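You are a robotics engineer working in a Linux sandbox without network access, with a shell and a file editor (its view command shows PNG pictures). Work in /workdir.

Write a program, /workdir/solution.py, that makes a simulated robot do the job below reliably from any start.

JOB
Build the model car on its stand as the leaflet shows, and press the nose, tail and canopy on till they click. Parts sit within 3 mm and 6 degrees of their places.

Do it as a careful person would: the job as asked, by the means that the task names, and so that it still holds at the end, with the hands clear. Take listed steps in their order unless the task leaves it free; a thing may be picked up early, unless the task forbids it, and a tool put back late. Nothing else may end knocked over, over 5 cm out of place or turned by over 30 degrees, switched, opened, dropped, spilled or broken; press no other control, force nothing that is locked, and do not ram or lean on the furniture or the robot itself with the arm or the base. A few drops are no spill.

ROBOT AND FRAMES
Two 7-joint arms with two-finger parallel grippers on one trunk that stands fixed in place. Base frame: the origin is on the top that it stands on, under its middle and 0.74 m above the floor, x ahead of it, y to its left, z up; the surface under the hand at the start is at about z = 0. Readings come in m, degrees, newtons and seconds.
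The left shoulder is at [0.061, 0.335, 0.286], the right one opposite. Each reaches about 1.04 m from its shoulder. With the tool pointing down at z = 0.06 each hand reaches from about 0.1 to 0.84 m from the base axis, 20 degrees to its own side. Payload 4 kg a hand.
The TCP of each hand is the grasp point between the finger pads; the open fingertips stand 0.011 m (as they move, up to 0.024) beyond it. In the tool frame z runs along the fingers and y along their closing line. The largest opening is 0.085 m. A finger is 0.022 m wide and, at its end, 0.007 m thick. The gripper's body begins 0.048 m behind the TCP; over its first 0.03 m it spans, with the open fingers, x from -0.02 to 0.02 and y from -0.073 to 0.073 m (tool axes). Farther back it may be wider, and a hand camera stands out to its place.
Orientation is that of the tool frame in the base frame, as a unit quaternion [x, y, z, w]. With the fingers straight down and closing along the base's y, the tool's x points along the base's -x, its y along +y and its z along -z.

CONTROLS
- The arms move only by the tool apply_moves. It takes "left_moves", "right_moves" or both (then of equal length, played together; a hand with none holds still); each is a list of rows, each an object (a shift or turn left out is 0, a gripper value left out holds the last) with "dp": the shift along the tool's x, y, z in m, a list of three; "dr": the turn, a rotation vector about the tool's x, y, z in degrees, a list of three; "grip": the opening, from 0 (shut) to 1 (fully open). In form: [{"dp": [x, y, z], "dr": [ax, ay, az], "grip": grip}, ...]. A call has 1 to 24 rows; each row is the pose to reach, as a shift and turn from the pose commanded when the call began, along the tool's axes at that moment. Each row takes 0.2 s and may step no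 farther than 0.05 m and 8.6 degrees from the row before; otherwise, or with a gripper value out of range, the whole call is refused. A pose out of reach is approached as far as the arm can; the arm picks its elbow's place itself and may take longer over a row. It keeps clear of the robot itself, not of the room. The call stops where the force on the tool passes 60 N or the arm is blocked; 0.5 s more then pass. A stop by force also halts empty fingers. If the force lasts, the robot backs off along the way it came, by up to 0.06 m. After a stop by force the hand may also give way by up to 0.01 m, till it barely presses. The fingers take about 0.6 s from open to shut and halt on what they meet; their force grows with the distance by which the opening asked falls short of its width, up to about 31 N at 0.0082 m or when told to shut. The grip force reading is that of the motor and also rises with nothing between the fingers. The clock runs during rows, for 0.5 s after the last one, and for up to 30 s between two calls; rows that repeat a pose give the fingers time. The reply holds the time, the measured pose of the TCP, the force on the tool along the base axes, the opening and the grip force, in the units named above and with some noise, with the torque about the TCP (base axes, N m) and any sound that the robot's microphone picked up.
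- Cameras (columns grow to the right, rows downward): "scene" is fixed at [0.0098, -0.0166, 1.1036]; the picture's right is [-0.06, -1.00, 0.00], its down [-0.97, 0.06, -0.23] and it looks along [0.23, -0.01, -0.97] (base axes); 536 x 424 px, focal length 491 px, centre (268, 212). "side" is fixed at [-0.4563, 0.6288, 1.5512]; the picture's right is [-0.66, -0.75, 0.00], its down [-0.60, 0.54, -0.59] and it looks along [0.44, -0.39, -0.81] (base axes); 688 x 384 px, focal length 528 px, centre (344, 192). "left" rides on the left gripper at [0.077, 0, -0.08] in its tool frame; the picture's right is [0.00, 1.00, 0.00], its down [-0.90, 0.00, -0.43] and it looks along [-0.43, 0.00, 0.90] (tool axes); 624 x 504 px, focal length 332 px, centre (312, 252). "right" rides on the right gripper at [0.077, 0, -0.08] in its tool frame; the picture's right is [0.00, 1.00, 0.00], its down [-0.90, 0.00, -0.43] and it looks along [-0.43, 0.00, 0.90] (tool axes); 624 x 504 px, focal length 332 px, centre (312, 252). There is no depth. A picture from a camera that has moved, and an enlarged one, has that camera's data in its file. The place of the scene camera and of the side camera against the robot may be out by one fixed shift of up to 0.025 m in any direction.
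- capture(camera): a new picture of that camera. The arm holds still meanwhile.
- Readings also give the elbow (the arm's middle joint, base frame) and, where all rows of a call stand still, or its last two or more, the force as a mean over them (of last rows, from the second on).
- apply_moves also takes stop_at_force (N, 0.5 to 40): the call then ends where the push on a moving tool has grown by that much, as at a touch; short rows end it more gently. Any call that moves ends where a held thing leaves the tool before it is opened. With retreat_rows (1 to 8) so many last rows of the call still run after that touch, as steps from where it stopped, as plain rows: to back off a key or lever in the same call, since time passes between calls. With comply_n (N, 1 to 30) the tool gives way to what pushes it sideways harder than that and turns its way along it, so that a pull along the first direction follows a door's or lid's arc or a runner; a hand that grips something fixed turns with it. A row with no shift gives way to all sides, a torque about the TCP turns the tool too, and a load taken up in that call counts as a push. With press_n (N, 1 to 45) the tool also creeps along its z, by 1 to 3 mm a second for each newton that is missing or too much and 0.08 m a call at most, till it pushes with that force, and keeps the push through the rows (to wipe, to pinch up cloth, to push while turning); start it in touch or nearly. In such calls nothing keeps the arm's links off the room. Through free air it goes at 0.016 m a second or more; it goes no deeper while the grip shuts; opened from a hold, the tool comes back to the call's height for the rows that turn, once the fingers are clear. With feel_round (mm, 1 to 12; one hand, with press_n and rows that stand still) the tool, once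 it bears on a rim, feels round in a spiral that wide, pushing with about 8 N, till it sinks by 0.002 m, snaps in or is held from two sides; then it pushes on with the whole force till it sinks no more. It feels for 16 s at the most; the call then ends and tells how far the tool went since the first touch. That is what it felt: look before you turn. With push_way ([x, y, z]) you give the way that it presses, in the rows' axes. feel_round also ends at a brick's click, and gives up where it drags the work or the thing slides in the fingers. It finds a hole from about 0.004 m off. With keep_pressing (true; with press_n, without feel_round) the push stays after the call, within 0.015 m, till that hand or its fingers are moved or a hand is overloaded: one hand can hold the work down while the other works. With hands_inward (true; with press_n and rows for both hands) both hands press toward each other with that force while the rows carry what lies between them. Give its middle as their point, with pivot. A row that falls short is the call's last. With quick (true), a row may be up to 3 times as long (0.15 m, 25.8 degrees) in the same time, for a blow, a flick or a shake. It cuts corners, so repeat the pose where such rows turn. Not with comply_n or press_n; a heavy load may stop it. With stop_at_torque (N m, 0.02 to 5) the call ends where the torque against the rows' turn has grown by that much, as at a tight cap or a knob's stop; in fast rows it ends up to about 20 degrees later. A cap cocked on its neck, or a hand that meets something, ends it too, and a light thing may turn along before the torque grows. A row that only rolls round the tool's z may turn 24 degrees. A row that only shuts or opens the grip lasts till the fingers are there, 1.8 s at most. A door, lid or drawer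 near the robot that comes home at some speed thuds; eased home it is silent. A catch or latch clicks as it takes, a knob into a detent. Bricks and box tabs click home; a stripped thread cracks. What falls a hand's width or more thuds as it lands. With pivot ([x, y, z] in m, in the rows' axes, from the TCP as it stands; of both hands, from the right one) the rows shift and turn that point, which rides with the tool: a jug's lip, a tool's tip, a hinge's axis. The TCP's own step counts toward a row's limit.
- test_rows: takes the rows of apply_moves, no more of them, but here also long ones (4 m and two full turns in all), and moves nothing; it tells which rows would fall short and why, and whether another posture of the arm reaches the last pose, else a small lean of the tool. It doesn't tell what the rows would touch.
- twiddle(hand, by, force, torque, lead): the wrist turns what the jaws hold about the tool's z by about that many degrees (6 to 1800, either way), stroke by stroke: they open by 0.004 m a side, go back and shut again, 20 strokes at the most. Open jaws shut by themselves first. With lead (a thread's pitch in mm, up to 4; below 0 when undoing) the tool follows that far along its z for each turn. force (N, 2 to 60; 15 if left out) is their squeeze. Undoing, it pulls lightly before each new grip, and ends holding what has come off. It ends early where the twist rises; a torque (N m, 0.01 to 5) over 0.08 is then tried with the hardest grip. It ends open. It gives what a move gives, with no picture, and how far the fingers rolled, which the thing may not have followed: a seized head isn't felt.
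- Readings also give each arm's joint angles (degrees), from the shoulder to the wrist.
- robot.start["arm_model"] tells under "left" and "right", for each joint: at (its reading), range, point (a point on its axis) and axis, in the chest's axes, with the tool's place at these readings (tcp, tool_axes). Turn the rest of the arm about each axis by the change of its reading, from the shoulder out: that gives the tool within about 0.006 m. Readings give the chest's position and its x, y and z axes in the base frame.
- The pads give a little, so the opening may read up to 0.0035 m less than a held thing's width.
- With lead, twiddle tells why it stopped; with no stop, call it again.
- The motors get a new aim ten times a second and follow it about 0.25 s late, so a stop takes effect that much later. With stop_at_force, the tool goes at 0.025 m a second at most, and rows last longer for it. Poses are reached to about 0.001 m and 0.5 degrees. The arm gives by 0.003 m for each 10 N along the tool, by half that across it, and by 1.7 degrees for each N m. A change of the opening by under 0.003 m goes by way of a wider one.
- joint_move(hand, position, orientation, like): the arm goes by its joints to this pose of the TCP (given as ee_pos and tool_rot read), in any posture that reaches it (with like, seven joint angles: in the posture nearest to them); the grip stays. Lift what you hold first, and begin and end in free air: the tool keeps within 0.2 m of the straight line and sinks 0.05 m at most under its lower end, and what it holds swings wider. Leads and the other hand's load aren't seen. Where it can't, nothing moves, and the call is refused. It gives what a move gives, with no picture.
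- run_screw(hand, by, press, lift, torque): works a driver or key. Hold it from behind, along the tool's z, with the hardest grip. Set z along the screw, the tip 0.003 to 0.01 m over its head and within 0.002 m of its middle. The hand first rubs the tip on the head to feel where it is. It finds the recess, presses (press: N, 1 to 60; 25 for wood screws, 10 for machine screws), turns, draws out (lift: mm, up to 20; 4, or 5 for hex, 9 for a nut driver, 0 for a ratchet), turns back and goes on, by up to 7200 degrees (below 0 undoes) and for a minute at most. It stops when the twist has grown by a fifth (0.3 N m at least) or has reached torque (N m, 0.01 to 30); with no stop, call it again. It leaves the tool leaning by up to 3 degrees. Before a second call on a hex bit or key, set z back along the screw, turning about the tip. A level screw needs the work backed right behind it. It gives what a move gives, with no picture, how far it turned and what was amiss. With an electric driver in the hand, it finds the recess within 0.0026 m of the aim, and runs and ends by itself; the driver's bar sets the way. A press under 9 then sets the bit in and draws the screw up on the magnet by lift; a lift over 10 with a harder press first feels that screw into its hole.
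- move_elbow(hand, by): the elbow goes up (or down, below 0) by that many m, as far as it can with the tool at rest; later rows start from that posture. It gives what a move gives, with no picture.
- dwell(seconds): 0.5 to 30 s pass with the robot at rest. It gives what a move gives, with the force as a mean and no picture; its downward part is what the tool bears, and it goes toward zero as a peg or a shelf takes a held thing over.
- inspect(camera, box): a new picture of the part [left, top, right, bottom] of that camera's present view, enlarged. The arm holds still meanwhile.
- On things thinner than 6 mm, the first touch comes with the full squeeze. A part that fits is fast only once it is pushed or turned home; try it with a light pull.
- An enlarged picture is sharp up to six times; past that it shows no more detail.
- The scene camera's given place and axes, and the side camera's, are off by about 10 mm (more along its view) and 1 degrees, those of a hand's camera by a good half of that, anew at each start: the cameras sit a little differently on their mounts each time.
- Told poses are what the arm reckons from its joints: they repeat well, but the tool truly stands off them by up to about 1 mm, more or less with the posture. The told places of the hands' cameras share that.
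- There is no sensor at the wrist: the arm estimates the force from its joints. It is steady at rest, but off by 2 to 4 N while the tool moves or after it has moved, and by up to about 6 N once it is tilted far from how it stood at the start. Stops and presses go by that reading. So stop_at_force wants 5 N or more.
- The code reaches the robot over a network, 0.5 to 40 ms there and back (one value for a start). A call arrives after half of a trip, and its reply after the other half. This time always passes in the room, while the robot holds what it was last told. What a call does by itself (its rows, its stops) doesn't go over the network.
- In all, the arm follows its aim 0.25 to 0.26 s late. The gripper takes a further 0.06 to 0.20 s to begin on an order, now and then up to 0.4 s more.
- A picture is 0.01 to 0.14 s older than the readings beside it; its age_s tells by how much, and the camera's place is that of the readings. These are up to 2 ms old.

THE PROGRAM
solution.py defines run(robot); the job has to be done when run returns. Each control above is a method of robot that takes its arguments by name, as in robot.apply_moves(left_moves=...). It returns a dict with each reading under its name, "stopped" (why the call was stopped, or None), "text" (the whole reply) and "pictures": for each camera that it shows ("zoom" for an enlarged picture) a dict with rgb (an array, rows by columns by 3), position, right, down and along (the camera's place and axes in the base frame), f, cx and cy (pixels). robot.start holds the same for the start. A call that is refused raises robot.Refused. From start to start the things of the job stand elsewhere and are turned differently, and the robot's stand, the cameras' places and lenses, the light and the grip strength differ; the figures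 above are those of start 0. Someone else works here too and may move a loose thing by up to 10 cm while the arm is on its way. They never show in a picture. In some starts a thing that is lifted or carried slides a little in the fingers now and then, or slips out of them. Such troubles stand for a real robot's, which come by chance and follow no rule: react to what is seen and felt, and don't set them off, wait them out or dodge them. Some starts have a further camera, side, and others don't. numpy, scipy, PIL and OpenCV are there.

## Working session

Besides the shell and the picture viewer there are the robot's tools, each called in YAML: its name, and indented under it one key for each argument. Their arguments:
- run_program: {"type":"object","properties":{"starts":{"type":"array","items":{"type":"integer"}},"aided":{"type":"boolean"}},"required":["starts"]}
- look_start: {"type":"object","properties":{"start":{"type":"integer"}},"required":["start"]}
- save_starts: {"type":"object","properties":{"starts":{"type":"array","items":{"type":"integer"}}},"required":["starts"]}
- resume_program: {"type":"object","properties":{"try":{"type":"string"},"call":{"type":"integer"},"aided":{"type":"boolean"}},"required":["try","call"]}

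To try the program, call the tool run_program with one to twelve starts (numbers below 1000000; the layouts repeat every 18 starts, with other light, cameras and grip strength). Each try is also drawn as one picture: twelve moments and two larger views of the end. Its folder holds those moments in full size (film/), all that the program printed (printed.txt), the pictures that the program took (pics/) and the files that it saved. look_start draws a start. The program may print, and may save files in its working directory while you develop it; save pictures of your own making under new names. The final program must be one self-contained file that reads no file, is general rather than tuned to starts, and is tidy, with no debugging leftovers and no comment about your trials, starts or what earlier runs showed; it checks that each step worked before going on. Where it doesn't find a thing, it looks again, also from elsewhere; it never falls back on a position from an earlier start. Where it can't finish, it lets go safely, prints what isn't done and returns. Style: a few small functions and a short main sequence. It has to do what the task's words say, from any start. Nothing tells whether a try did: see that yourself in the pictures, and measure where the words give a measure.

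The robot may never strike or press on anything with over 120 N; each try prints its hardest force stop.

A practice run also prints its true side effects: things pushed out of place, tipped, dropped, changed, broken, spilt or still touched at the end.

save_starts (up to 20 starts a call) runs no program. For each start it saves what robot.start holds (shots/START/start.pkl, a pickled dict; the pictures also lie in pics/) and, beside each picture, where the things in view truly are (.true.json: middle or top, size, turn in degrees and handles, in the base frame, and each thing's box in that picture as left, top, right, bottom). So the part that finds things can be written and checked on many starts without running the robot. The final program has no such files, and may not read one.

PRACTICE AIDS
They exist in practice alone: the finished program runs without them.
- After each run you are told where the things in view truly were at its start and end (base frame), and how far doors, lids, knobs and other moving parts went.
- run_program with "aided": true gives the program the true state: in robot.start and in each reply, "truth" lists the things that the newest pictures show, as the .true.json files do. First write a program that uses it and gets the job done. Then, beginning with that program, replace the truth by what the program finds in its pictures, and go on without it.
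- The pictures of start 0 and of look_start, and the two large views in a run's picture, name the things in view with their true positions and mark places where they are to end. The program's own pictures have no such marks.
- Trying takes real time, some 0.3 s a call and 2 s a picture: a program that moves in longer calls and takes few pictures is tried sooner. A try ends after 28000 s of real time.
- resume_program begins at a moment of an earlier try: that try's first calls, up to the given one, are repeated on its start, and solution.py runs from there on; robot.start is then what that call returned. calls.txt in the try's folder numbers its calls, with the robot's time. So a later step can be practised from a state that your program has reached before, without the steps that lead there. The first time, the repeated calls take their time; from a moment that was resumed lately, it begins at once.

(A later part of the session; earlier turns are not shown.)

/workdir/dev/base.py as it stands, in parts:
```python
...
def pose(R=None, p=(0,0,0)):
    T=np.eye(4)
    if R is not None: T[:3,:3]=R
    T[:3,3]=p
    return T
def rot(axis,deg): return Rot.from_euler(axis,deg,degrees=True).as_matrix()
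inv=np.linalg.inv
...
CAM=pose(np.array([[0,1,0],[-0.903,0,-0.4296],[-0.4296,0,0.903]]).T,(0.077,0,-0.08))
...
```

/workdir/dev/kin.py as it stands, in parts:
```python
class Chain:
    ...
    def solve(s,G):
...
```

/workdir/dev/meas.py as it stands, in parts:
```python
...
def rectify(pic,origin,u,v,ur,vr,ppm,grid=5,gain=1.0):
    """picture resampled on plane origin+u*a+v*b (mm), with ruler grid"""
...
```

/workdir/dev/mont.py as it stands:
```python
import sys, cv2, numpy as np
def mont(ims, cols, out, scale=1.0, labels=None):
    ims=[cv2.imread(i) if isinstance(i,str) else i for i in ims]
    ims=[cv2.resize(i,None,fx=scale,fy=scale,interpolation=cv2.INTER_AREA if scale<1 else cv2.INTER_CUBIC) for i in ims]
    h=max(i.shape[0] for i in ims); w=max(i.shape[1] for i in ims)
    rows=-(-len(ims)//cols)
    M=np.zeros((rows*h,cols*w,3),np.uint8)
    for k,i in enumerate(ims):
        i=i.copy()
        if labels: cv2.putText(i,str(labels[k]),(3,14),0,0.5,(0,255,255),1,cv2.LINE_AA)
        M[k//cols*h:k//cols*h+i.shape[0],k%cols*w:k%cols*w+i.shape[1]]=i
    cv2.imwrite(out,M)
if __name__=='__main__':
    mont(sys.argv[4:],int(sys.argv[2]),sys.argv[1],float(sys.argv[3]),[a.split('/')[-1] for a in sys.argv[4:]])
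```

```bash
cd /workdir
cat > dev/edge.py <<'EOF'
from meas import *
from scipy.spatial import ConvexHull
def apply(T,P): return P@T[:3,:3].T+T[:3,3]
def twist(v): return pose(Rot.from_rotvec(v[3:]).as_matrix(),v[:3])
def box(x0,x1,y0,y1,z0,z1): return np.array([(x,y,z) for x in(x0,x1) for y in(y0,y1) for z in(z0,z1)],float)
def peg(x,y,hx,hy,z0,z1,c,ch): return np.vstack([box(x-hx,x+hx,y-hy,y+hy,z0,z1-ch),box(x-hx+c,x+hx-c,y-hy+c,y+hy-c,z1,z1)[::2]])
class Shape:
    def __init__(s,pieces,sharp=20):
        s.pieces=[np.array(p,float)/1000 for p in pieces]; s.V=np.vstack(s.pieces)
        planes=[];E=[];N=[];off=0
        for p in s.pieces:
            h=ConvexHull(p); planes.append(np.unique(h.equations.round(7),axis=0))
            for f,nb in enumerate(h.neighbors):
                for k,g in enumerate(nb):
                    if g>f and h.equations[f,:3]@h.equations[g,:3]<0.99995:
                        E.append(np.delete(h.simplices[f],k)+off); N.append(h.equations[[f,g],:3])
            off+=len(p)
        s.E=np.array(E); s.N=np.array(N); s.planes=np.vstack(planes); s.first=np.cumsum([0]+[len(p) for p in planes[:-1]])
        s.sharp=(s.N[:,0]*s.N[:,1]).sum(1)<np.cos(np.radians(sharp))
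    def depth(s,P): return np.maximum.reduceat(P@s.planes[:,:3].T+s.planes[:,3],s.first,1).min(1)
    def hides(s,P,C,eps=3e-5):
        a=P@s.planes[:,:3].T+s.planes[:,3]+eps; b=s.planes[:,:3]@C+s.planes[:,3]+eps
        t=a/(a-b+1e-12)
        return (np.maximum.reduceat(np.where(a>b,t,0),s.first,1).clip(0)<np.minimum.reduceat(np.where(a>b,1,t),s.first,1).clip(None,1)).any(1)
    def samples(s,C,step):
        A,B=s.V[s.E[:,0]],s.V[s.E[:,1]]
        front=np.einsum('eki,ei->ek',s.N,C-A)>0
        use=np.flatnonzero((front[:,0]!=front[:,1])|(front[:,0]&s.sharp))
        L=np.linalg.norm(B-A,axis=1)[use]; cum=np.cumsum(L); at=np.arange(step/2,cum[-1],step)
        k=np.searchsorted(cum,at); t=1-(cum[k]-at)/L[k]; e=use[k]
        P=A[e]+t[:,None]*(B[e]-A[e])
        ok=~s.hides(P,C)
        n0,n1=s.N[e,0],s.N[e,1]
        for a,b in((n0,n1),(n1,n0)):
            out=b-a*(a*b).sum(1)[:,None]; out/=np.linalg.norm(out,axis=1)[:,None]
            ok&=~((s.depth(P+out*3e-4-a*1e-4)<0)&(s.depth(P+out*3e-4+a*1e-4)>0)&s.sharp[e])
        ok&=s.depth(P+(n0+n1)*1e-4)>-1e-6 if False else True
        return e[ok],t[ok],(front[e,0]!=front[e,1])[ok]
def tip(w): return 0.011+np.sqrt(.0568**2-(w/2-.0054)**2)-.04303
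def fingers(w,g=3):
    t=tip(w)*1000;u=w*500
    return Shape([box(-11-g,11+g,s*(u-g),s*(u+13+g),t-42,t+g) for s in(1,-1)]+[box(-19-g,19+g,s*(u-g),s*(u+35),t-100,t-36+g) for s in(1,-1)])
OPEN=fingers(0.085)
def load(run):
    L=pickle.load(open(f'/workdir/runs/{run}/log.pkl','rb'))
    for p in L:
        if p['rgb'].ndim<3: p['rgb']=cv2.imdecode(p['rgb'],1)
        p['told']=pose(Rot.from_matrix(np.array([p['right'],p['down'],p['along']]).T).as_matrix(),p['position']); p['T']=p['told']; p['run']=run
    return L
def setT(p,T):
    p['T']=T; p['right'],p['down'],p['along']=T[:3,:3].T; p['position']=T[:3,3]
def proj(p,Pc): return Pc[:,:2]/Pc[:,2:]*p['f']+(p['cx']-0.5,p['cy']-0.5)
def search(p,uv,n,R,sig):
    key=('blur',sig)
    if p.get('bk')!=key: p['bk']=key; p['bl']=cv2.GaussianBlur(np.sqrt(p['rgb'].astype(np.float32)+10)*20,(0,0),sig)
    st=max(0.5,R/14); d=np.arange(-14,15)*st
    tg=n[:,::-1]*(1,-1)
    prof=0
    for o in(-2,0,2):
        Q=(uv[:,None]+d[None,:,None]*n[:,None]+o*tg[:,None]).astype(np.float32)
        prof=prof+cv2.remap(p['bl'],Q[...,0],Q[...,1],cv2.INTER_CUBIC,borderMode=cv2.BORDER_REPLICATE)/3
    g=np.linalg.norm(prof[:,2:]-prof[:,:-2],axis=2)/(2*st)*sig; d=d[1:-1]
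    c=g[:,1:-1]; pk=(c>g[:,:-2])&(c>=g[:,2:])
    pos=d[1:-1]+st*0.5*(g[:,:-2]-g[:,2:])/np.minimum(g[:,:-2]-2*c+g[:,2:],-1e-6)
    sc=np.where(pk,np.sqrt(c)*np.exp(-0.5*(pos/(R*0.6))**2),0); k=sc.argmax(1); i=np.arange(len(k))
    return np.where(pk[i,k],pos[i,k],0),np.where(pk[i,k],c[i,k],0)
def draw(p,shape,Tco,scale=1.5,gain=1.3):
    im=cv2.resize(p['rgb'][...,::-1],None,fx=scale,fy=scale,interpolation=cv2.INTER_CUBIC); im=(255*(im/255.)**(1/gain)).astype(np.uint8)
    C=inv(Tco)[:3,3]; e,t,sil=shape.samples(C,np.linalg.norm(C)/p['f']*4)
    P=shape.V[shape.E[e,0]]*(1-t[:,None])+shape.V[shape.E[e,1]]*t[:,None]
    for u in (proj(p,apply(Tco,P))+0.5)*scale-0.5: cv2.circle(im,(int(u[0]*16),int(u[1]*16)),10,(0,255,0),-1,cv2.LINE_AA,4)
    return im
def bundle(build,par,views,cam_of,x,prior,sched,free=(),psig=1.0,verbose=True,sharp=20):
    """x: dict name-> 6-vector; cam_of(view,x)->(T_cam_obj, names); par: dict of shape parameters (mm)"""
    p0=dict(par); names=list(x); idx={n:6*i for i,n in enumerate(names)}; n0=6*len(names); free=list(free)
    for R in sched:
        shape=Shape(build(**par),sharp); dV=[(np.vstack(build(**{**par,k:par[k]+0.01}))/1000-shape.V)/0.01 for k in free]
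        H=np.zeros((n0+len(free),)*2); g=np.zeros(len(H)); res=[]
        for v in views:
            T,used=cam_of(v,x); C=inv(T)[:3,3]
            e,t,sil=shape.samples(C,np.linalg.norm(C)/v['f']*4); i,j=shape.E[e].T; t=t[:,None]
            P=shape.V[i]*(1-t)+shape.V[j]*t; Pc=apply(T,P); uv=proj(v,Pc)
            M=CAM@inv(v['told'])@v['T']
            ok=(uv>3).all(1)&(uv<(620,500)).all(1)&~v.get('fingers',OPEN).hides(apply(M,Pc),M[:3,3])
            if 'hide' in v: ok&=~v['hide'](apply(v['T'],Pc),v['T'][:3,3])
            P,uv,i,j,t=P[ok],uv[ok],i[ok],j[ok],t[ok]
            d=proj(v,apply(T,shape.V[j]))-proj(v,apply(T,shape.V[i])); n=d[:,::-1]*(1,-1)/np.linalg.norm(d,axis=1)[:,None]
            r,s=search(v,uv,n,R,max(0.8,R/8))
            w=np.clip((s-0.7)/3,0,1)/(1+(r/(R*0.25))**2)**2/(R*0.4)**2
            cols=[];J=[]
            for nme in used:
                for k in range(6):
                    y=dict(x); y[nme]=x[nme]+1e-6*np.eye(6)[k]
                    J.append(((proj(v,apply(cam_of(v,y)[0],P))-uv)*n).sum(1)/1e-6); cols.append(idx[nme]+k)
            for k,D in enumerate(dV):
                J.append(((proj(v,apply(T,P+0.01*(D[i]*(1-t)+D[j]*t)))-uv)*n).sum(1)/0.01); cols.append(n0+k)
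            J=np.array(J); H[np.ix_(cols,cols)]+=(J*w)@J.T; g[cols]+=(J*w)@r; res.append(np.median(np.abs(r[s>2])) if (s>2).any() else 9)
        for nme in names:
            W=1/np.array(prior(nme))**2; sl=slice(idx[nme],idx[nme]+6); H[sl,sl]+=np.diag(W); g[sl]-=W*x[nme]
        for k,f in enumerate(free): H[n0+k,n0+k]+=1/psig**2; g[n0+k]-=(par[f]-p0[f])/psig**2
        dx=np.linalg.solve(H,g)*1.3
        for nme in names: x[nme]=x[nme]+dx[idx[nme]:idx[nme]+6]
        for k,f in enumerate(free): par[f]+=dx[n0+k]
    if verbose: print('res',np.round(res,2)); print({k:round(float(par[k]),2) for k in free})
    return res
EOF
python3 -c "
import sys; sys.path.insert(0,'dev')
from edge import *
L=[p for p in load('004_start2') if p['tag'][0]=='chassis stand']
print([(p['cam'],p['tag'][2:]) for p in L])
o=(0.305,0.105,0.036)
a=rectify(L[8],o,(0,-1,0),(1,0,0),(-135,135),(-70,70),6,10,1.2)
b=[cv2.resize(L[k]['rgb'][::-1,::-1,::-1],None,fx=1.3,fy=1.3) for k in (3,2)]
cv2.imwrite('v/a.png',np.vstack([a,np.hstack(b)[:,:a.shape[1]]]))
"
```

```text
[('left', (0, 0)), ('left', (270, 0)), ('left', (315, 45)), ('left', (0, 72)), ('left', (225, 45)), ('left', (180, 72)), ('left', (135, 45)), ('left', (180, 0)), ('left', (90, 0)), ('right', (180, 0)), ('right', (270, 0)), ('right', (225, 45)), ('right', (315, 45)), ('right', (45, 45)), ('right', (0, 0)), ('right', (90, 0)), ('right', (135, 45))]
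```

View /workdir/v/a.png

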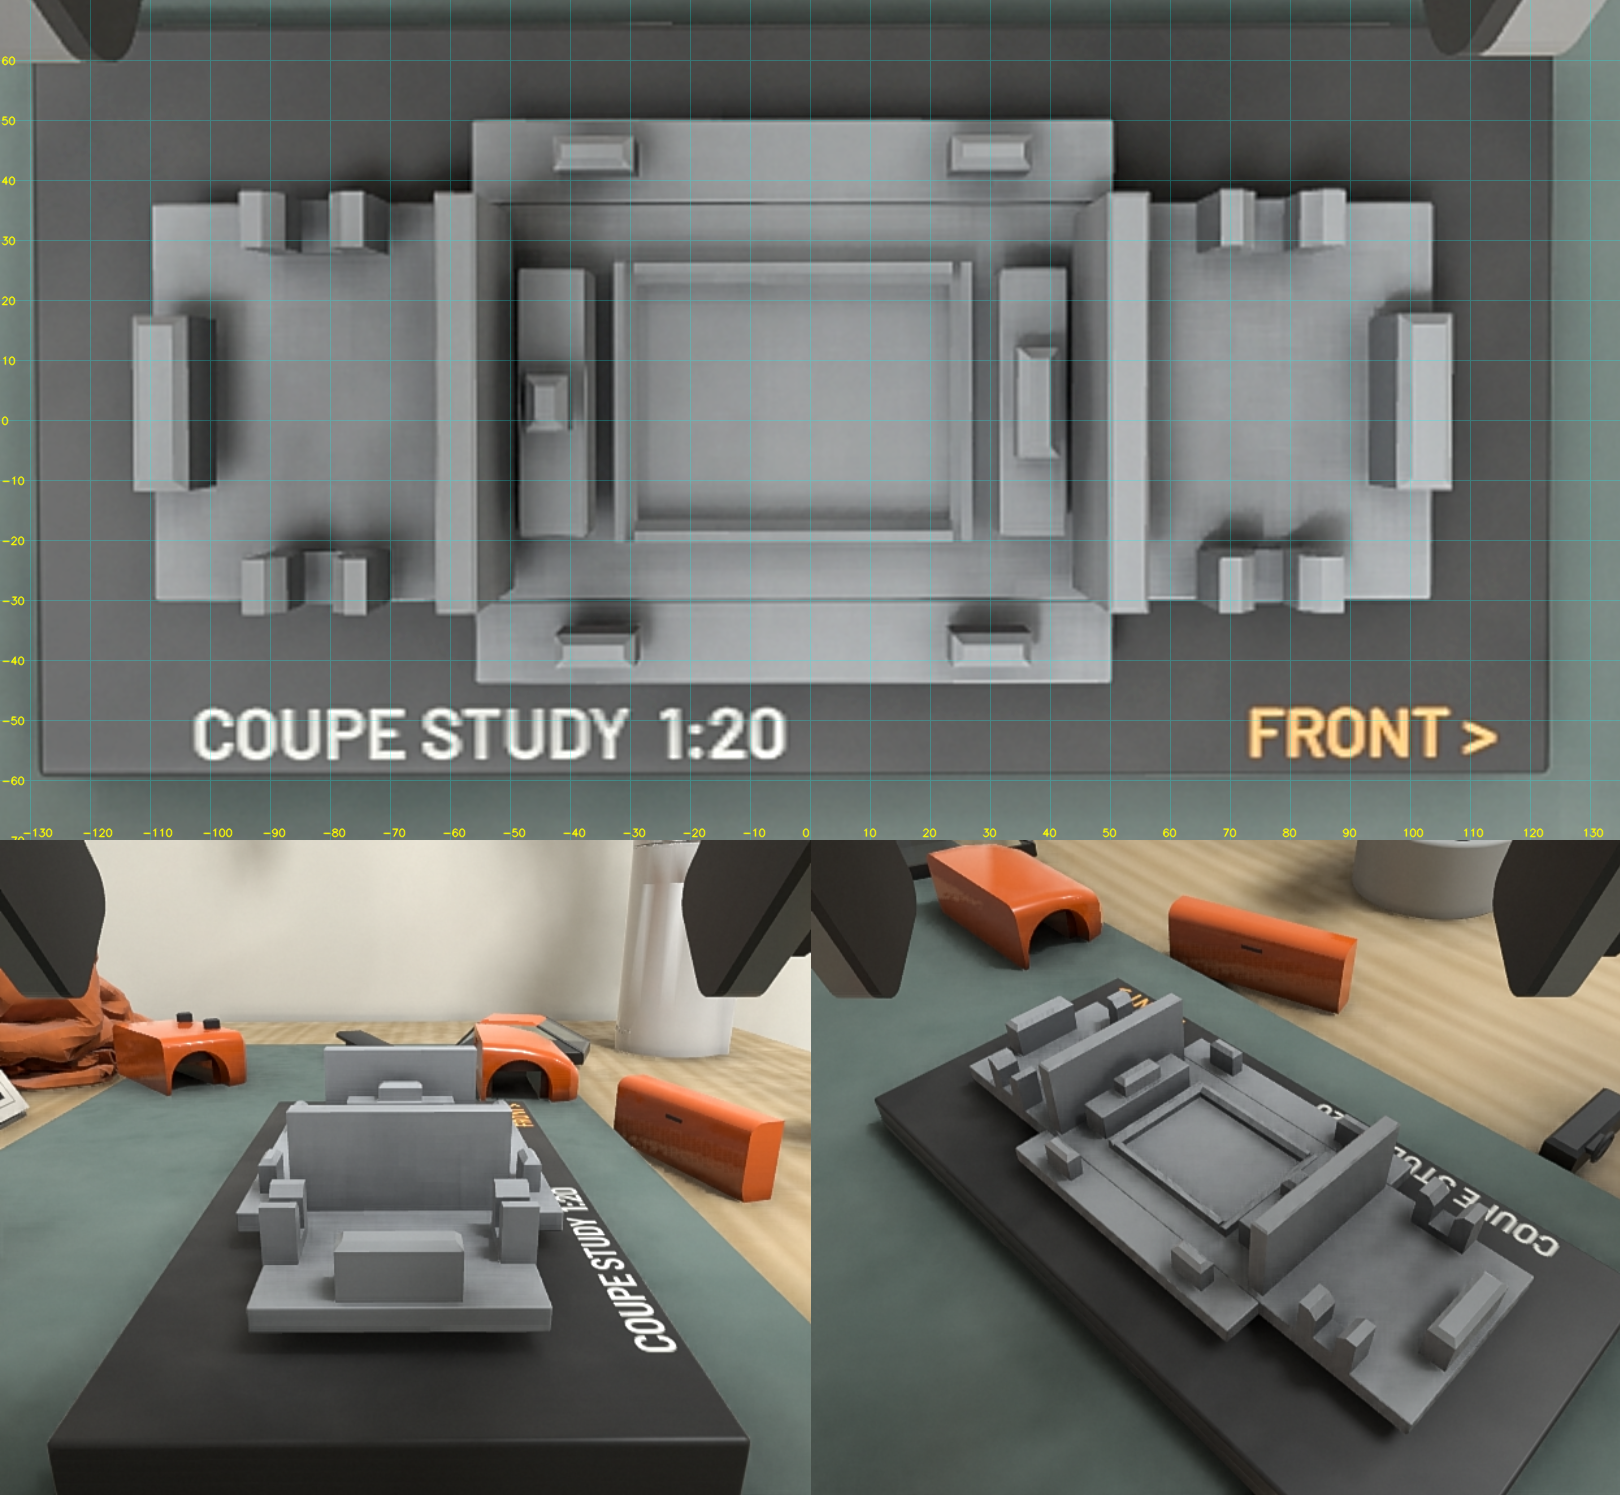

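```bash
cd /workdir; cat > dev/fit_ch.py <<'EOF'
from edge import *
def prism_y(xz,y0,y1): return np.array([(x,y,z) for x,z in xz for y in(y0,y1)],float)
def chassis(zs,z0,z1,px,py,sx,sy,b0,b1,by,bz,ex,ehx,ehy,ez,ec,ech,fx,fy0,fy1,fo,fi,fm,fz,fzi,fzb,l0,l1,ly,lz,qx,qhx,qy1,qy2,qz,qc,qch,tx,ty,tw,tz,gx,gy,ghx,ghy,gz,gc,gch,Sx,Sy):
    P=[box(-Sx,Sx,-Sy,Sy,12,zs),box(-px,px,-py,py,z0,z1),box(-sx,sx,-sy,sy,z0,z1)]
    for s in(1,-1):
        P+=[box(s*b0,s*b1,-by,by,z1,bz),peg(s*ex,0,ehx,ehy,z1,ez,ec,ech),box(s*l0,s*l1,-ly,ly,z1,lz),peg(s*qx,0,qhx,qy1 if s>0 else qy2,lz,qz,qc,qch),
            box(s*tx,s*(tx-tw),-ty,ty,z1,tz),box(-tx,tx,s*ty,s*(ty-tw),z1,tz)]
        for t in(1,-1):
            P+=[peg(s*gx,t*gy,ghx,ghy,z1,gz,gc,gch),box(s*fx-fi,s*fx+fi,t*fy0,t*fy1,z1,fzb)]
            for u in(1,-1): P+=[prism_y([(s*fx+u*a,b) for a,b in((fo,z1),(fo,fz),(fm,fz),(fi,fzi),(fi,z1))],t*fy0,t*fy1)]
    return P
par=dict(zs=32,z0=39,z1=44,px=100,py=31,sx=50,sy=44,b0=44.5,b1=50,by=30,bz=68,ex=95,ehx=4,ehy=13,ez=56,ec=1.5,ech=2,fx=73.5,fy0=23.5,fy1=31,fo=8.5,fi=3.5,fm=6,fz=58,fzi=54,fzb=47,l0=32,l1=42,ly=20,lz=54,qx=37,qhx=3,qy1=8,qy2=4,qz=59,qc=1.5,qch=2,tx=28,ty=22,tw=1.6,tz=47,gx=30,gy=37.5,ghx=6,ghy=2.5,gz=51,gc=1.3,gch=2,Sx=125,Sy=62)
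if __name__=='__main__':
    V=[];x={}
    for run in('004_start1','004_start2'):
        for k,p in enumerate(load(run)):
            if p['tag'][0]=='chassis stand':
                p['id']=('v',run,k); x[p['id']]=np.zeros(6); x['he',run,p['cam']]=np.zeros(6); V.append(p)
    def cam_of(v,x):
        he=('he',v['run'],v['cam']); c=v['thing']['centre']
        v['T']=v['told']@twist(x[he])
        return inv(v['T'])@pose(None,(c[0],c[1],0))@twist(x[v['id']])@pose(rot('z',-90)),(he,v['id'])
    pr=lambda s:(lambda n:[0.01]*3+[0.02]*3 if n[0]=='he' else [s]*3+[s*3]*3)
    bundle(chassis,par,V,cam_of,x,pr(1e-5),[30,24,20,16,12,12,8,8])
    print({k:np.round(v*1000,1) for k,v in x.items() if k[0]=='he'})
    bundle(chassis,par,V,cam_of,x,pr(5e-5),[8,8,6,6],['zs','z0','z1','ez','fz','lz','tz'])
    bundle(chassis,par,V,cam_of,x,pr(2e-4),[5,5,4,4,3,3,2.5,2.5,2.5],list(par))
    print({k:np.round(v*1000,1) for k,v in x.items() if k[0]=='he'})
    for v in V: print(v['run'],v['cam'],v['tag'][2:],np.round(x[v['id']]*1000,2))
    pickle.dump({k[1:]:v for k,v in x.items() if k[0]=='he'},open('/workdir/dev/he.pkl','wb'))
    S=Shape(chassis(**par))
    mont([draw(V[k],S,cam_of(V[k],x)[0],1.45) for k in(15,16)],2,'/workdir/v/a.png')
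EOF
cd dev; export OMP_NUM_THREADS=1 OPENBLAS_NUM_THREADS=1; time python3 fit_ch.py
```

```text
res [2.09 2.11 1.9  2.01 2.05 1.77 2.44 2.1  1.52 2.22 2.03 1.5  2.27 1.25
 2.41 1.79 1.67 1.53 1.9  2.04 1.91 2.78 2.46 2.18 2.28 1.87 2.39 2.33
 2.29 2.24]
{}
{('he', '004_start1', 'left'): array([ -2.5,  -0.5,  -8.2, -11.2,   2.2,  -7. ]), ('he', '004_start1', 'right'): array([  4.2,  -3.9,  -7.4, -18.1,  -7.1, -11.9]), ('he', '004_start2', 'left'): array([-1. ,  3.7,  5.1, 20. , -3.1, -0.1]), ('he', '004_start2', 'right'): array([-5.5,  1.9,  1. , 10.1, 35.3, 10.1])}
res [1.72 1.68 1.49 1.58 1.84 1.22 1.62 1.53 1.27 1.43 1.6  1.25 1.51 0.92
 1.89 1.24 0.83 1.13 1.13 1.49 1.58 1.9  2.02 1.62 1.72 1.25 1.82 1.73
 1.9  1.65]
{'zs': 29.81, 'z0': 37.78, 'z1': 42.58, 'ez': 54.91, 'fz': 57.08, 'lz': 52.43, 'tz': 45.51}
res [0.68 0.84 1.05 0.36 0.62 0.54 0.55 0.4  0.34 0.29 0.47 0.57 0.45 0.35
 0.76 0.42 0.25 0.29 0.27 0.48 0.53 0.44 1.21 1.09 0.97 0.75 0.87 1.04
 1.06 0.87]
{'zs': 29.34, 'z0': 38.04, 'z1': 41.33, 'px': 99.93, 'py': 31.0, 'sx': 50.08, 'sy': 44.02, 'b0': 43.85, 'b1': 49.47, 'by': 29.1, 'bz': 68.74, 'ex': 94.31, 'ehx': 4.05, 'ehy': 13.05, 'ez': 54.34, 'ec': 1.57, 'ech': 1.69, 'fx': 72.69, 'fy0': 23.02, 'fy1': 31.08, 'fo': 8.42, 'fi': 3.63, 'fm': 5.84, 'fz': 56.53, 'fzi': 52.51, 'fzb': 46.29, 'l0': 31.18, 'l1': 41.26, 'ly': 19.94, 'lz': 51.34, 'qx': 36.47, 'qhx': 3.02, 'qy1': 8.04, 'qy2': 4.05, 'qz': 58.0, 'qc': 1.65, 'qch': 1.82, 'tx': 27.8, 'ty': 21.49, 'tw': 1.38, 'tz': 45.19, 'gx': 30.07, 'gy': 37.56, 'ghx': 5.97, 'ghy': 2.53, 'gz': 51.4, 'gc': 1.43, 'gch': 1.77, 'Sx': 124.34, 'Sy': 61.22}
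{('he', '004_start1', 'left'): array([ -1. ,   1.5,  -7.4,  -2.9,  -4.2, -12.3]), ('he', '004_start1', 'right'): array([ 1.6,  0. , -8.2, -0.5,  6. , -7.2]), ('he', '004_start2', 'left'): array([-1.6,  1.4, 10. , 16.2, -0.8,  1.7]), ('he', '004_start2', 'right'): array([-4.8,  2.3,  3.8, 14.6, 34.3, 10.7])}
004_start1 left (0, 0) [-0.73 -0.38  0.12 -0.1  -0.04 -0.05]
004_start1 left (315, 45) [-0.24 -0.83  0.5  -0.47 -0.75 -0.79]
004_start1 left (225, 45) [-0.04 -0.73  0.39  0.9   0.1   0.28]
004_start1 left (135, 45) [-0.55 -0.27 -0.73 -0.1   0.01  0.82]
004_start1 left (180, 0) [-1.06 -0.22 -0.17 -0.27 -0.69 -0.25]
004_start1 left (90, 0) [-0.24 -0.53 -0.3   0.26  0.3   0.04]
004_start1 left (45, 45) [-0.58 -0.76  0.14 -0.2  -0.02  0.18]
004_start1 right (180, 0) [ 0.18 -0.36 -0.43 -0.17 -0.09 -0.12]
004_start1 right (225, 45) [ 0.44 -0.53 -0.26  0.6   0.59 -0.01]
004_start1 right (315, 45) [ 0.38 -0.43 -0.19 -0.07  0.38 -0.07]
004_start1 right (45, 45) [-0.29 -0.18  0.01  0.45  0.19  0.54]
004_start1 right (0, 0) [ 0.15 -0.64  0.14  0.05  0.17 -0.01]
004_start1 right (90, 0) [ 0.53 -0.27  0.08 -0.01  0.51 -0.16]
004_start2 left (0, 0) [ 0.09  0.25 -0.18 -0.11  0.1  -0.08]
004_start2 left (270, 0) [-0.27  0.63 -0.11 -0.16 -0.19  0.25]
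004_start2 left (315, 45) [-0.01  0.99 -0.16 -0.33 -0.24  0.28]
004_start2 left (0, 72) [ 0.18  0.8   0.02 -1.68 -0.16  0.49]
004_start2 left (225, 45) [ 0.06  0.83 -0.25 -0.49  0.19  0.29]
004_start2 left (180, 72) [ 0.24  0.3  -0.27 -0.33 -0.31  0.21]
004_start2 left (135, 45) [-0.49  0.55  0.62 -0.56  0.12 -0.08]
004_start2 left (180, 0) [-0.4  -0.13 -0.17 -0.19 -0.21 -0.09]
004_start2 left (90, 0) [ 0.42  0.81 -0.15 -1.28  0.33 -0.53]
004_start2 right (180, 0) [ 0.15 -0.24  0.09  0.2  -0.01  0.06]
004_start2 right (270, 0) [ 0.   -0.15  0.14  0.13  0.04  0.08]
004_start2 right (225, 45) [-0.38  0.11 -0.11 -0.2  -0.02 -0.15]
004_start2 right (315, 45) [-0.07 -0.31  0.07 -0.37  0.12  0.06]
004_start2 right (45, 45) [ 0.12 -0.05 -0.28  0.52  0.16 -0.61]
004_start2 right (0, 0) [ 0.03  0.23  0.2  -0.02  0.01  0.14]
004_start2 right (90, 0) [0.13 0.09 0.13 0.06 0.03 0.14]
004_start2 right (135, 45) [ 0.31 -0.45  0.17 -0.18 -0.12  0.41]
real	0m22.139s
user	0m20.580s
sys	0m1.487s
```

View /workdir/v/a.png

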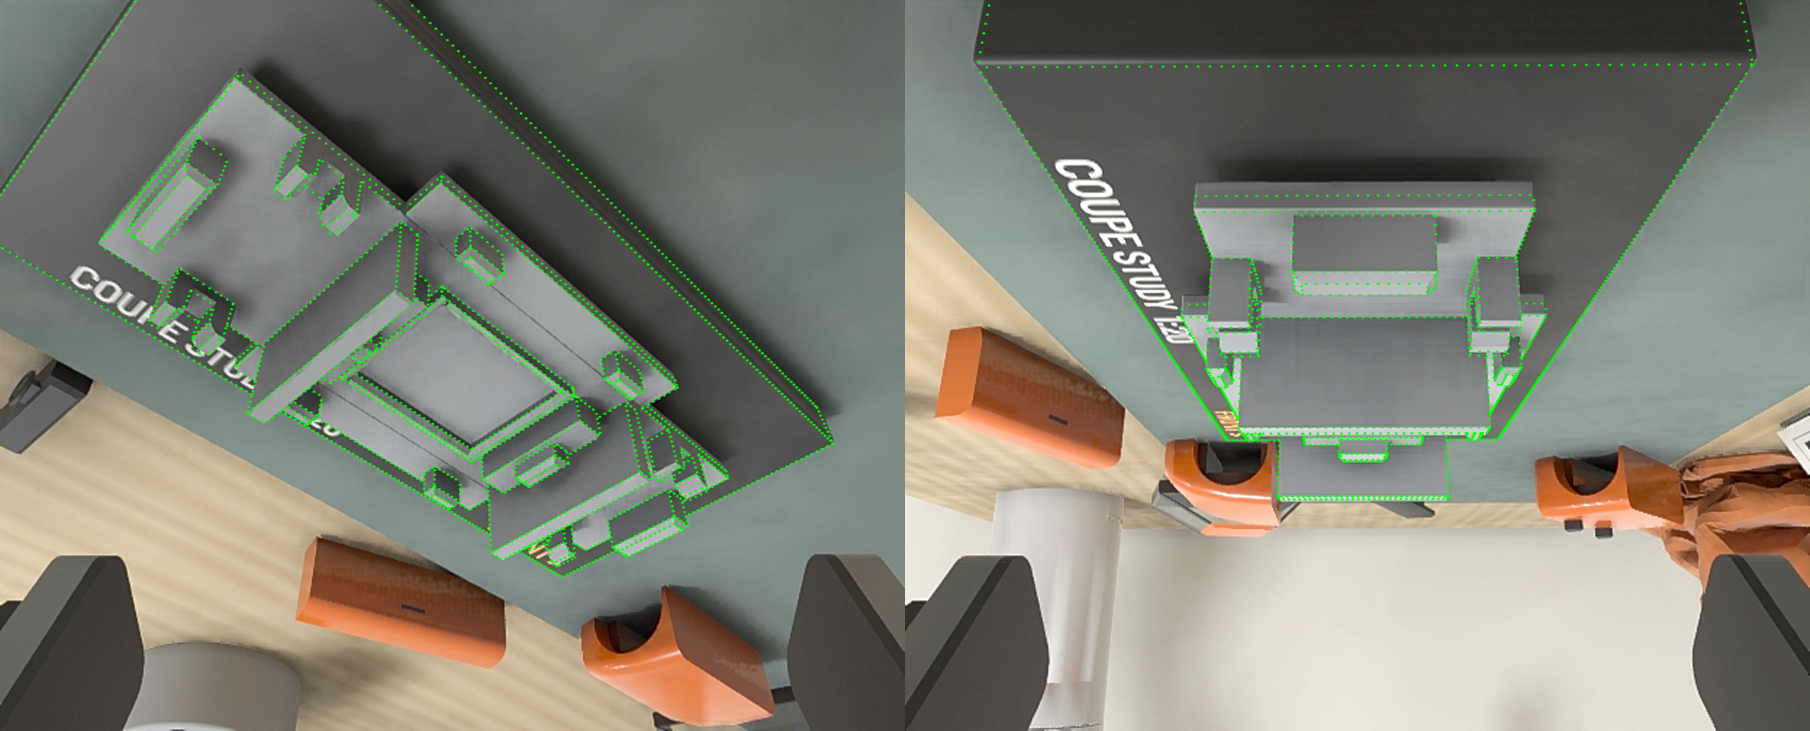

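```bash
cd /workdir/dev; export OMP_NUM_THREADS=1 OPENBLAS_NUM_THREADS=1; python3 - <<'EOF'
s=open('edge.py').read()
s=s.replace("def draw(p,","""def shift_search(p,uv,n,R):
    st=R/14; sig=max(1.2,st*0.8)
    im=cv2.GaussianBlur(np.sqrt(p['rgb'].astype(np.float32)+10)*20,(0,0),sig)
    gx,gy=cv2.Sobel(im,-1,1,0)*sig/8,cv2.Sobel(im,-1,0,1)*sig/8
    a=(gx*gx-gy*gy).sum(2); b=2*(gx*gy).sum(2); m=np.hypot(a,b)+16; a/=m; b/=m
    k=slice(None,None,max(1,len(uv)//400)); u=uv[k]; nn=n[k]
    S=np.mgrid[-14:15,-14:15].reshape(2,-1).T*st
    Q=np.rint(u[None]+S[:,None]).astype(int); X=Q[...,0].clip(0,623);Y=Q[...,1].clip(0,503)
    sc=np.maximum(a[Y,X]*(nn[:,0]**2-nn[:,1]**2)+b[Y,X]*2*nn[:,0]*nn[:,1],0).mean(1)
    return n@S[sc.argmax()],np.full(len(n),9.)
def draw(p,""")
s=s.replace("""            r,s=search(v,uv,n,R,max(0.8,R/8))
            w=np.clip((s-0.7)/3,0,1)/(1+(r/(R*0.25))**2)**2/(R*0.4)**2
""","""            if R<0: r,s=shift_search(v,uv,n,-R); w=np.full(len(r),1/R**2*10)
            else:
                r,s=search(v,uv,n,R,max(0.8,R/8))
                w=np.clip((s-0.7)/3,0,1)/(1+(r/(R*0.35))**2)**2/(R*0.4)**2
""")
open('edge.py','w').write(s)
s=open('fit_ch.py').read()
s=s.replace("box(-Sx,Sx,-Sy,Sy,12,zs)","peg(0,0,Sx,Sy,12,zs,Sc,Sc)").replace("Sx,Sy):","Sx,Sy,Sc):")
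s=s.replace("if __name__","par.update(Sc=0.8,zs=28.5,z0=35.5,z1=40.5,b0=43.8,b1=49.5,by=29,ex=94.3,ez=53.6,fx=72.6,fy0=23,fz=55.7,fzi=51.7,fzb=45.5,l0=31.3,l1=41.3,lz=50.6,qx=36.4,qz=57.2,tx=27.7,ty=21.6,tz=44.4,gz=50.6)\nif __name__")
s=s.replace("[30,24,20,16,12,12,8,8]","[-50,-30,-20,16,12,12,8,8]").replace("list(par))","[k for k in par if k not in('bz','Sx','Sy')])")
open('fit_ch.py','w').write(s)
EOF
time python3 fit_ch.py
```

```text
res [2.13 1.96 1.9  1.43 1.81 1.78 1.52 1.24 1.16 1.41 0.9  1.29 1.15 1.42
 1.74 1.71 2.29 1.6  1.93 1.84 1.48 1.67 0.94 1.9  0.88 0.76 0.99 1.6
 0.75 1.2 ]
{}
{('he', '004_start1', 'left'): array([ -2.5,   1.9,  -4.4,  -0.9,   0.4, -11. ]), ('he', '004_start1', 'right'): array([ 1.5,  0. , -7.1,  0.3,  7. , -6.1]), ('he', '004_start2', 'left'): array([-2.4, -4.8,  8.9, -8.4,  2.5,  0.8]), ('he', '004_start2', 'right'): array([ 6.1, -4. ,  0.3,  1.5,  4.5, -8.7])}
res [1.77 1.66 1.55 0.77 1.55 1.18 1.12 0.88 0.55 0.49 0.54 0.69 0.61 0.92
 1.25 1.   1.01 0.87 0.79 1.09 0.87 1.05 0.61 1.26 0.55 0.49 0.51 1.
 0.58 0.6 ]
{'zs': 28.19, 'z0': 34.06, 'z1': 40.33, 'ez': 53.67, 'fz': 54.86, 'lz': 50.16, 'tz': 44.14}
res [0.57 0.83 0.6  0.17 0.28 0.28 0.31 0.29 0.31 0.23 0.2  0.29 0.31 0.25
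 0.27 0.21 0.14 0.22 0.16 0.15 0.26 0.3  0.26 0.37 0.27 0.24 0.21 0.3
 0.31 0.2 ]
{'zs': 27.9, 'z0': 34.36, 'z1': 40.33, 'px': 100.7, 'py': 31.22, 'sx': 50.32, 'sy': 44.32, 'b0': 44.03, 'b1': 49.66, 'by': 29.27, 'ex': 94.75, 'ehx': 4.1, 'ehy': 13.14, 'ez': 53.45, 'ec': 1.61, 'ech': 1.71, 'fx': 72.56, 'fy0': 23.14, 'fy1': 31.33, 'fo': 9.14, 'fi': 3.36, 'fm': 5.89, 'fz': 54.47, 'fzi': 51.82, 'fzb': 43.92, 'l0': 31.27, 'l1': 41.25, 'ly': 20.08, 'lz': 50.46, 'qx': 36.38, 'qhx': 3.08, 'qy1': 8.1, 'qy2': 4.08, 'qz': 57.16, 'qc': 1.6, 'qch': 1.71, 'tx': 27.8, 'ty': 21.63, 'tw': 1.43, 'tz': 44.29, 'gx': 30.24, 'gy': 37.8, 'ghx': 6.08, 'ghy': 2.58, 'gz': 50.47, 'gc': 1.5, 'gch': 1.66, 'Sc': 0.04}
{('he', '004_start1', 'left'): array([ -0.8,   1.5,  -8.6,  -1.2,  -4.7, -11.9]), ('he', '004_start1', 'right'): array([ 1.1,  0.1, -9. ,  1.3,  8.3, -6.9]), ('he', '004_start2', 'left'): array([-1.3,  1. ,  9.4, 16.7, -1.6,  1.6]), ('he', '004_start2', 'right'): array([ 5.9, -4.1, -0.9,  2.4,  5.4, -8.4])}
004_start1 left (0, 0) [-0.69 -0.62  0.42 -0.87 -0.22 -0.56]
004_start1 left (315, 45) [ 0.29 -0.56  1.23 -0.52 -0.09 -0.7 ]
004_start1 left (225, 45) [-0.18 -0.95 -0.47  0.18 -0.15 -0.22]
004_start1 left (135, 45) [-0.62 -0.29 -0.25  0.72  0.54  1.4 ]
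004_start1 left (180, 0) [-1.22 -0.21 -0.91 -0.74 -0.99 -0.25]
004_start1 left (90, 0) [-0.56 -1.04 -0.75 -1.68  0.22 -0.72]
004_start1 left (45, 45) [-0.63 -0.96  0.47 -0.33  0.34  2.46]
004_start1 right (180, 0) [ 0.11 -0.79 -0.07 -0.71  0.31 -0.84]
004_start1 right (225, 45) [ 0.22 -0.42 -0.09  1.14  0.31  0.84]
004_start1 right (315, 45) [ 0.27 -0.61  0.06 -1.01 -0.94  0.94]
004_start1 right (45, 45) [-0.02 -0.53  0.01 -0.45  0.59  1.41]
004_start1 right (0, 0) [ 0.12 -0.51  0.03 -0.22  0.96 -0.56]
004_start1 right (90, 0) [ 0.19 -0.39  0.16 -1.61  0.49 -0.72]
004_start2 left (0, 0) [ 0.12  0.82  0.32 -0.49  0.51 -0.08]
004_start2 left (270, 0) [ 0.37  1.22  0.08 -2.59 -1.07  0.29]
004_start2 left (315, 45) [-0.01  1.    0.02 -0.88 -0.64  0.  ]
004_start2 left (0, 72) [ 0.25  0.32  0.17 -1.7  -0.24 -0.03]
004_start2 left (225, 45) [-0.02  0.87 -0.13  0.65 -0.3  -0.02]
004_start2 left (180, 72) [ 0.18  0.71 -0.11 -0.3  -0.77 -0.37]
004_start2 left (135, 45) [-0.03  1.36  0.18  0.11  0.54  0.95]
004_start2 left (180, 0) [-0.45  0.42  0.21 -1.38 -0.43 -0.16]
004_start2 left (90, 0) [-0.07  0.92  0.32 -2.4  -0.3  -0.53]
004_start2 right (180, 0) [-0.29 -0.24 -0.07 -1.08 -0.8  -0.79]
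004_start2 right (270, 0) [-0.79 -0.53  0.01 -0.33 -0.46  0.17]
004_start2 right (225, 45) [-0.48 -0.23 -0.29 -0.21  0.82  0.15]
004_start2 right (315, 45) [-0.1  -0.14  0.18 -1.36 -0.46 -0.14]
004_start2 right (45, 45) [-0.62 -0.2   0.1  -1.39  0.79  1.17]
004_start2 right (0, 0) [-0.56 -0.57 -0.16 -0.65 -0.43 -0.48]
004_start2 right (90, 0) [-0.31 -0.27 -0.05 -2.13  0.15 -0.89]
004_start2 right (135, 45) [-0.62 -0.54 -0.38 -0.58  0.1   1.74]
real	0m23.887s
user	0m22.828s
sys	0m1.044s
```

```bash
cd /workdir/dev; export OMP_NUM_THREADS=1 OPENBLAS_NUM_THREADS=1; python3 - <<'EOF'
s=open('fit_ch.py').read()
s=s.replace("peg(0,0,Sx,Sy,12,zs,Sc,Sc),","")
s=s.replace("if __name__","par.update(z0=34,z1=40,b0=43.75,b1=49.3,bz=67.5,ex=94,ez=53,ec=1.6,ech=1.6,fx=72,fo=9,fi=3.35,fm=5.85,fz=54,fzi=51.5,fzb=43.5,l0=31,l1=41,lz=50,qx=36,qz=56.6,qc=1.6,qch=1.6,gch=1.6,tx=27.5,ty=21.5,tz=44,gz=50)\nif __name__")
s=s.replace("    bundle(chassis,par,V,cam_of,x,pr(5e-5),[8,8,6,6],['zs','z0','z1','ez','fz','lz','tz'])","    bundle(chassis,par,V,cam_of,x,pr(4e-4),[10,8,8,6,6,5,5])").replace("('bz','Sx','Sy')","('px','py','sx','sy','z1','zs','Sx','Sy','Sc')").replace("pr(2e-4)","pr(5e-4)")
open('fit_ch.py','w').write(s)
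EOF
time python3 fit_ch.py
```

```text
res [2.07 1.98 2.09 1.09 1.96 1.63 1.38 1.72 0.71 1.07 0.88 0.7  0.73 1.56
 1.77 1.83 1.75 1.44 1.42 1.77 1.46 1.51 0.92 1.59 0.81 0.75 0.92 1.3
 0.84 1.19]
{}
{('he', '004_start1', 'left'): array([-3. ,  3.1, -4.1,  5.2,  3.2, -9.3]), ('he', '004_start1', 'right'): array([ 1.1,  0.3, -6.6,  2.8,  8.3, -6.2]), ('he', '004_start2', 'left'): array([-1.7, -3.6,  9. , -3.9, -0.5,  0.7]), ('he', '004_start2', 'right'): array([ 6.2, -4.1,  1.4,  2.6,  3.8, -8.4])}
res [0.24 0.24 0.25 0.26 0.26 0.26 0.22 0.27 0.28 0.24 0.24 0.26 0.26 0.22
 0.22 0.21 0.35 0.22 0.28 0.25 0.24 0.26 0.27 0.3  0.24 0.23 0.23 0.26
 0.27 0.26]
{}
res [0.17 0.18 0.19 0.19 0.18 0.17 0.18 0.19 0.23 0.2  0.19 0.19 0.19 0.16
 0.16 0.15 0.21 0.16 0.21 0.18 0.18 0.21 0.18 0.22 0.21 0.19 0.2  0.18
 0.2  0.21]
{'z0': 34.07, 'b0': 43.73, 'b1': 49.34, 'by': 29.06, 'bz': 67.45, 'ex': 94.09, 'ehx': 4.07, 'ehy': 13.05, 'ez': 53.04, 'ec': 1.61, 'ech': 1.68, 'fx': 72.06, 'fy0': 22.98, 'fy1': 31.11, 'fo': 9.07, 'fi': 3.34, 'fm': 5.85, 'fz': 54.04, 'fzi': 51.4, 'fzb': 43.55, 'l0': 31.07, 'l1': 40.98, 'ly': 19.93, 'lz': 50.01, 'qx': 36.13, 'qhx': 3.07, 'qy1': 8.04, 'qy2': 4.04, 'qz': 56.69, 'qc': 1.6, 'qch': 1.69, 'tx': 27.6, 'ty': 21.48, 'tw': 1.43, 'tz': 43.93, 'gx': 30.03, 'gy': 37.53, 'ghx': 6.04, 'ghy': 2.56, 'gz': 50.06, 'gc': 1.49, 'gch': 1.65}
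{('he', '004_start1', 'left'): array([ -0.4,   1.2,  -7.3,  -0.1,  -7.1, -12.2]), ('he', '004_start1', 'right'): array([ 1.6,  0. , -6.9,  1.4,  6.4, -6.7]), ('he', '004_start2', 'left'): array([-1.3,  0.8, 11.3, 16.6, -1.9,  2. ]), ('he', '004_start2', 'right'): array([ 6.1, -4.1,  1.1,  2.5,  4.3, -8. ])}
004_start1 left (0, 0) [-0.84 -1.47  0.01 -1.54 -1.03 -1.03]
004_start1 left (315, 45) [-0.95 -1.54 -0.02 -1.13 -1.77  0.65]
004_start1 left (225, 45) [-1.26 -1.53 -0.02 -0.96 -1.13 -0.23]
004_start1 left (135, 45) [-1.   -1.06  0.09 -1.22 -0.46  0.11]
004_start1 left (180, 0) [-1.11 -0.8  -0.19 -1.32 -0.55  0.57]
004_start1 left (90, 0) [-1.05 -1.17 -0.04 -0.91 -0.8  -0.38]
004_start1 left (45, 45) [-1.   -1.02  0.36 -1.8  -0.32  0.57]
004_start1 right (180, 0) [ 0.14 -0.95 -0.08 -1.4   0.41 -0.34]
004_start1 right (225, 45) [ 0.29 -0.49  0.11 -0.16  0.44  0.06]
004_start1 right (315, 45) [ 0.1  -0.75  0.03 -1.02  0.09  0.2 ]
004_start1 right (45, 45) [ 0.09 -0.66  0.06 -0.73  0.46  0.4 ]
004_start1 right (0, 0) [ 0.18 -0.4   0.06 -0.51  0.24  0.12]
004_start1 right (90, 0) [ 0.1  -0.37  0.17 -0.81  0.27 -0.04]
004_start2 left (0, 0) [0.16 1.01 0.4  0.19 0.06 0.19]
004_start2 left (270, 0) [ 0.47  1.31  0.07 -1.5  -0.32  0.51]
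004_start2 left (315, 45) [-0.06  0.92  0.04 -1.32 -0.36 -0.32]
004_start2 left (0, 72) [ 0.2   0.28  0.39 -2.24  0.38 -0.63]
004_start2 left (225, 45) [ 0.03  0.87 -0.05  0.09 -0.96 -0.22]
004_start2 left (180, 72) [ 0.13  0.96  0.06  0.56 -0.3  -0.28]
004_start2 left (135, 45) [ 0.03  1.36  0.26 -0.23 -0.19  0.27]
004_start2 left (180, 0) [-0.49  0.25  0.22 -1.69  0.32 -0.29]
004_start2 left (90, 0) [-0.29  0.99  0.37 -0.61  0.6  -0.53]
004_start2 right (180, 0) [-0.35 -0.38 -0.04 -1.87  0.08 -0.69]
004_start2 right (270, 0) [-0.67 -0.56 -0.11 -1.64 -0.54  0.22]
004_start2 right (225, 45) [-0.4  -0.27 -0.15 -1.03 -0.1  -0.23]
004_start2 right (315, 45) [-0.21 -0.26  0.19 -1.91  0.04 -0.56]
004_start2 right (45, 45) [-0.48 -0.34  0.15 -1.87  0.15  0.2 ]
004_start2 right (0, 0) [-0.6  -0.49 -0.18 -1.58 -0.31  0.28]
004_start2 right (90, 0) [-0.41 -0.24  0.06 -1.59  0.04 -0.56]
004_start2 right (135, 45) [-0.54 -0.56 -0.25 -1.58 -0.31  0.76]
real	0m20.521s
user	0m19.329s
sys	0m1.104s
```

```bash
cd /workdir/dev; export OMP_NUM_THREADS=1 OPENBLAS_NUM_THREADS=1
cat > parts.py <<'EOF'
from edge import *
HE=pickle.load(open('/workdir/dev/he.pkl','rb'))
ALL=[]
for run in('004_start1','004_start2'):
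    for k,p in enumerate(load(run)):
        setT(p,p['told']@twist(HE[run,p['cam']])); p['id']=('v',run,k); p['obj']=('o',run,p['tag'][1]); ALL.append(p)
        t=p['thing']; p['O']=pose(rot('z',t['yaw']),np.array(t['centre']))
def views(run,i): return [p for p in ALL if p['run'][-1]==str(run) and p['tag'][1]==i]
def sheet(V,w=620,gain=1.4):
    out=[]
    for p in V:
        t=p['thing']; s=np.array(t['size'])*1000; O=p['O']; az,el=p['tag'][2:]
        o=O[:3,3]*(1,1,0)+(0,0,t['foot_top_z'][0]); X,Y,Z=O[:3,:3].T
        if el==0: a,b=s[0]/2+8,s[1]/2+8; im=rectify(p,o+Z*s[2]/2000,X,Y,(-a,a),(-b,b),min(w/2/a,w*0.4/b),5,gain)
        elif el==72:
            k=0 if az%180 else 1; a=s[k]/2+8
            near=-(rot('z',az+t['yaw'])[:,0])*s[1-k]/2000
            im=rectify(p,o+near,(X,Y)[k],Z,(-a,a),(-6,s[2]+14),min(w/2/a,w*0.8/(s[2]+20)),5,gain)
        else: im=cv2.resize((255*(p['rgb'][::-1,::-1,::-1]/255.)**(1/gain)).astype(np.uint8)[70:-70,87:-87],(w,int(w*0.8)))
        cv2.putText(im,f"{t['name']} {az}/{el}",(30,12),0,0.45,(0,0,255),1); out.append(im)
    return out
def pick(run,i,*ae): return [p for a in ae for p in views(run,i) if p['tag'][2:]==a]
EOF
python3 -c "
from parts import *
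V=pick(1,4,(270,72),(180,0))+pick(1,1,(180,72),(135,45))+pick(1,8,(0,0),(90,72),(45,45),(225,45))+pick(2,9,(180,0),(90,72),(45,45))+pick(2,8,(180,72))
mont(sheet(V,470,1.7),4,'../v/a.png')
"
```

```text
(no output)
```

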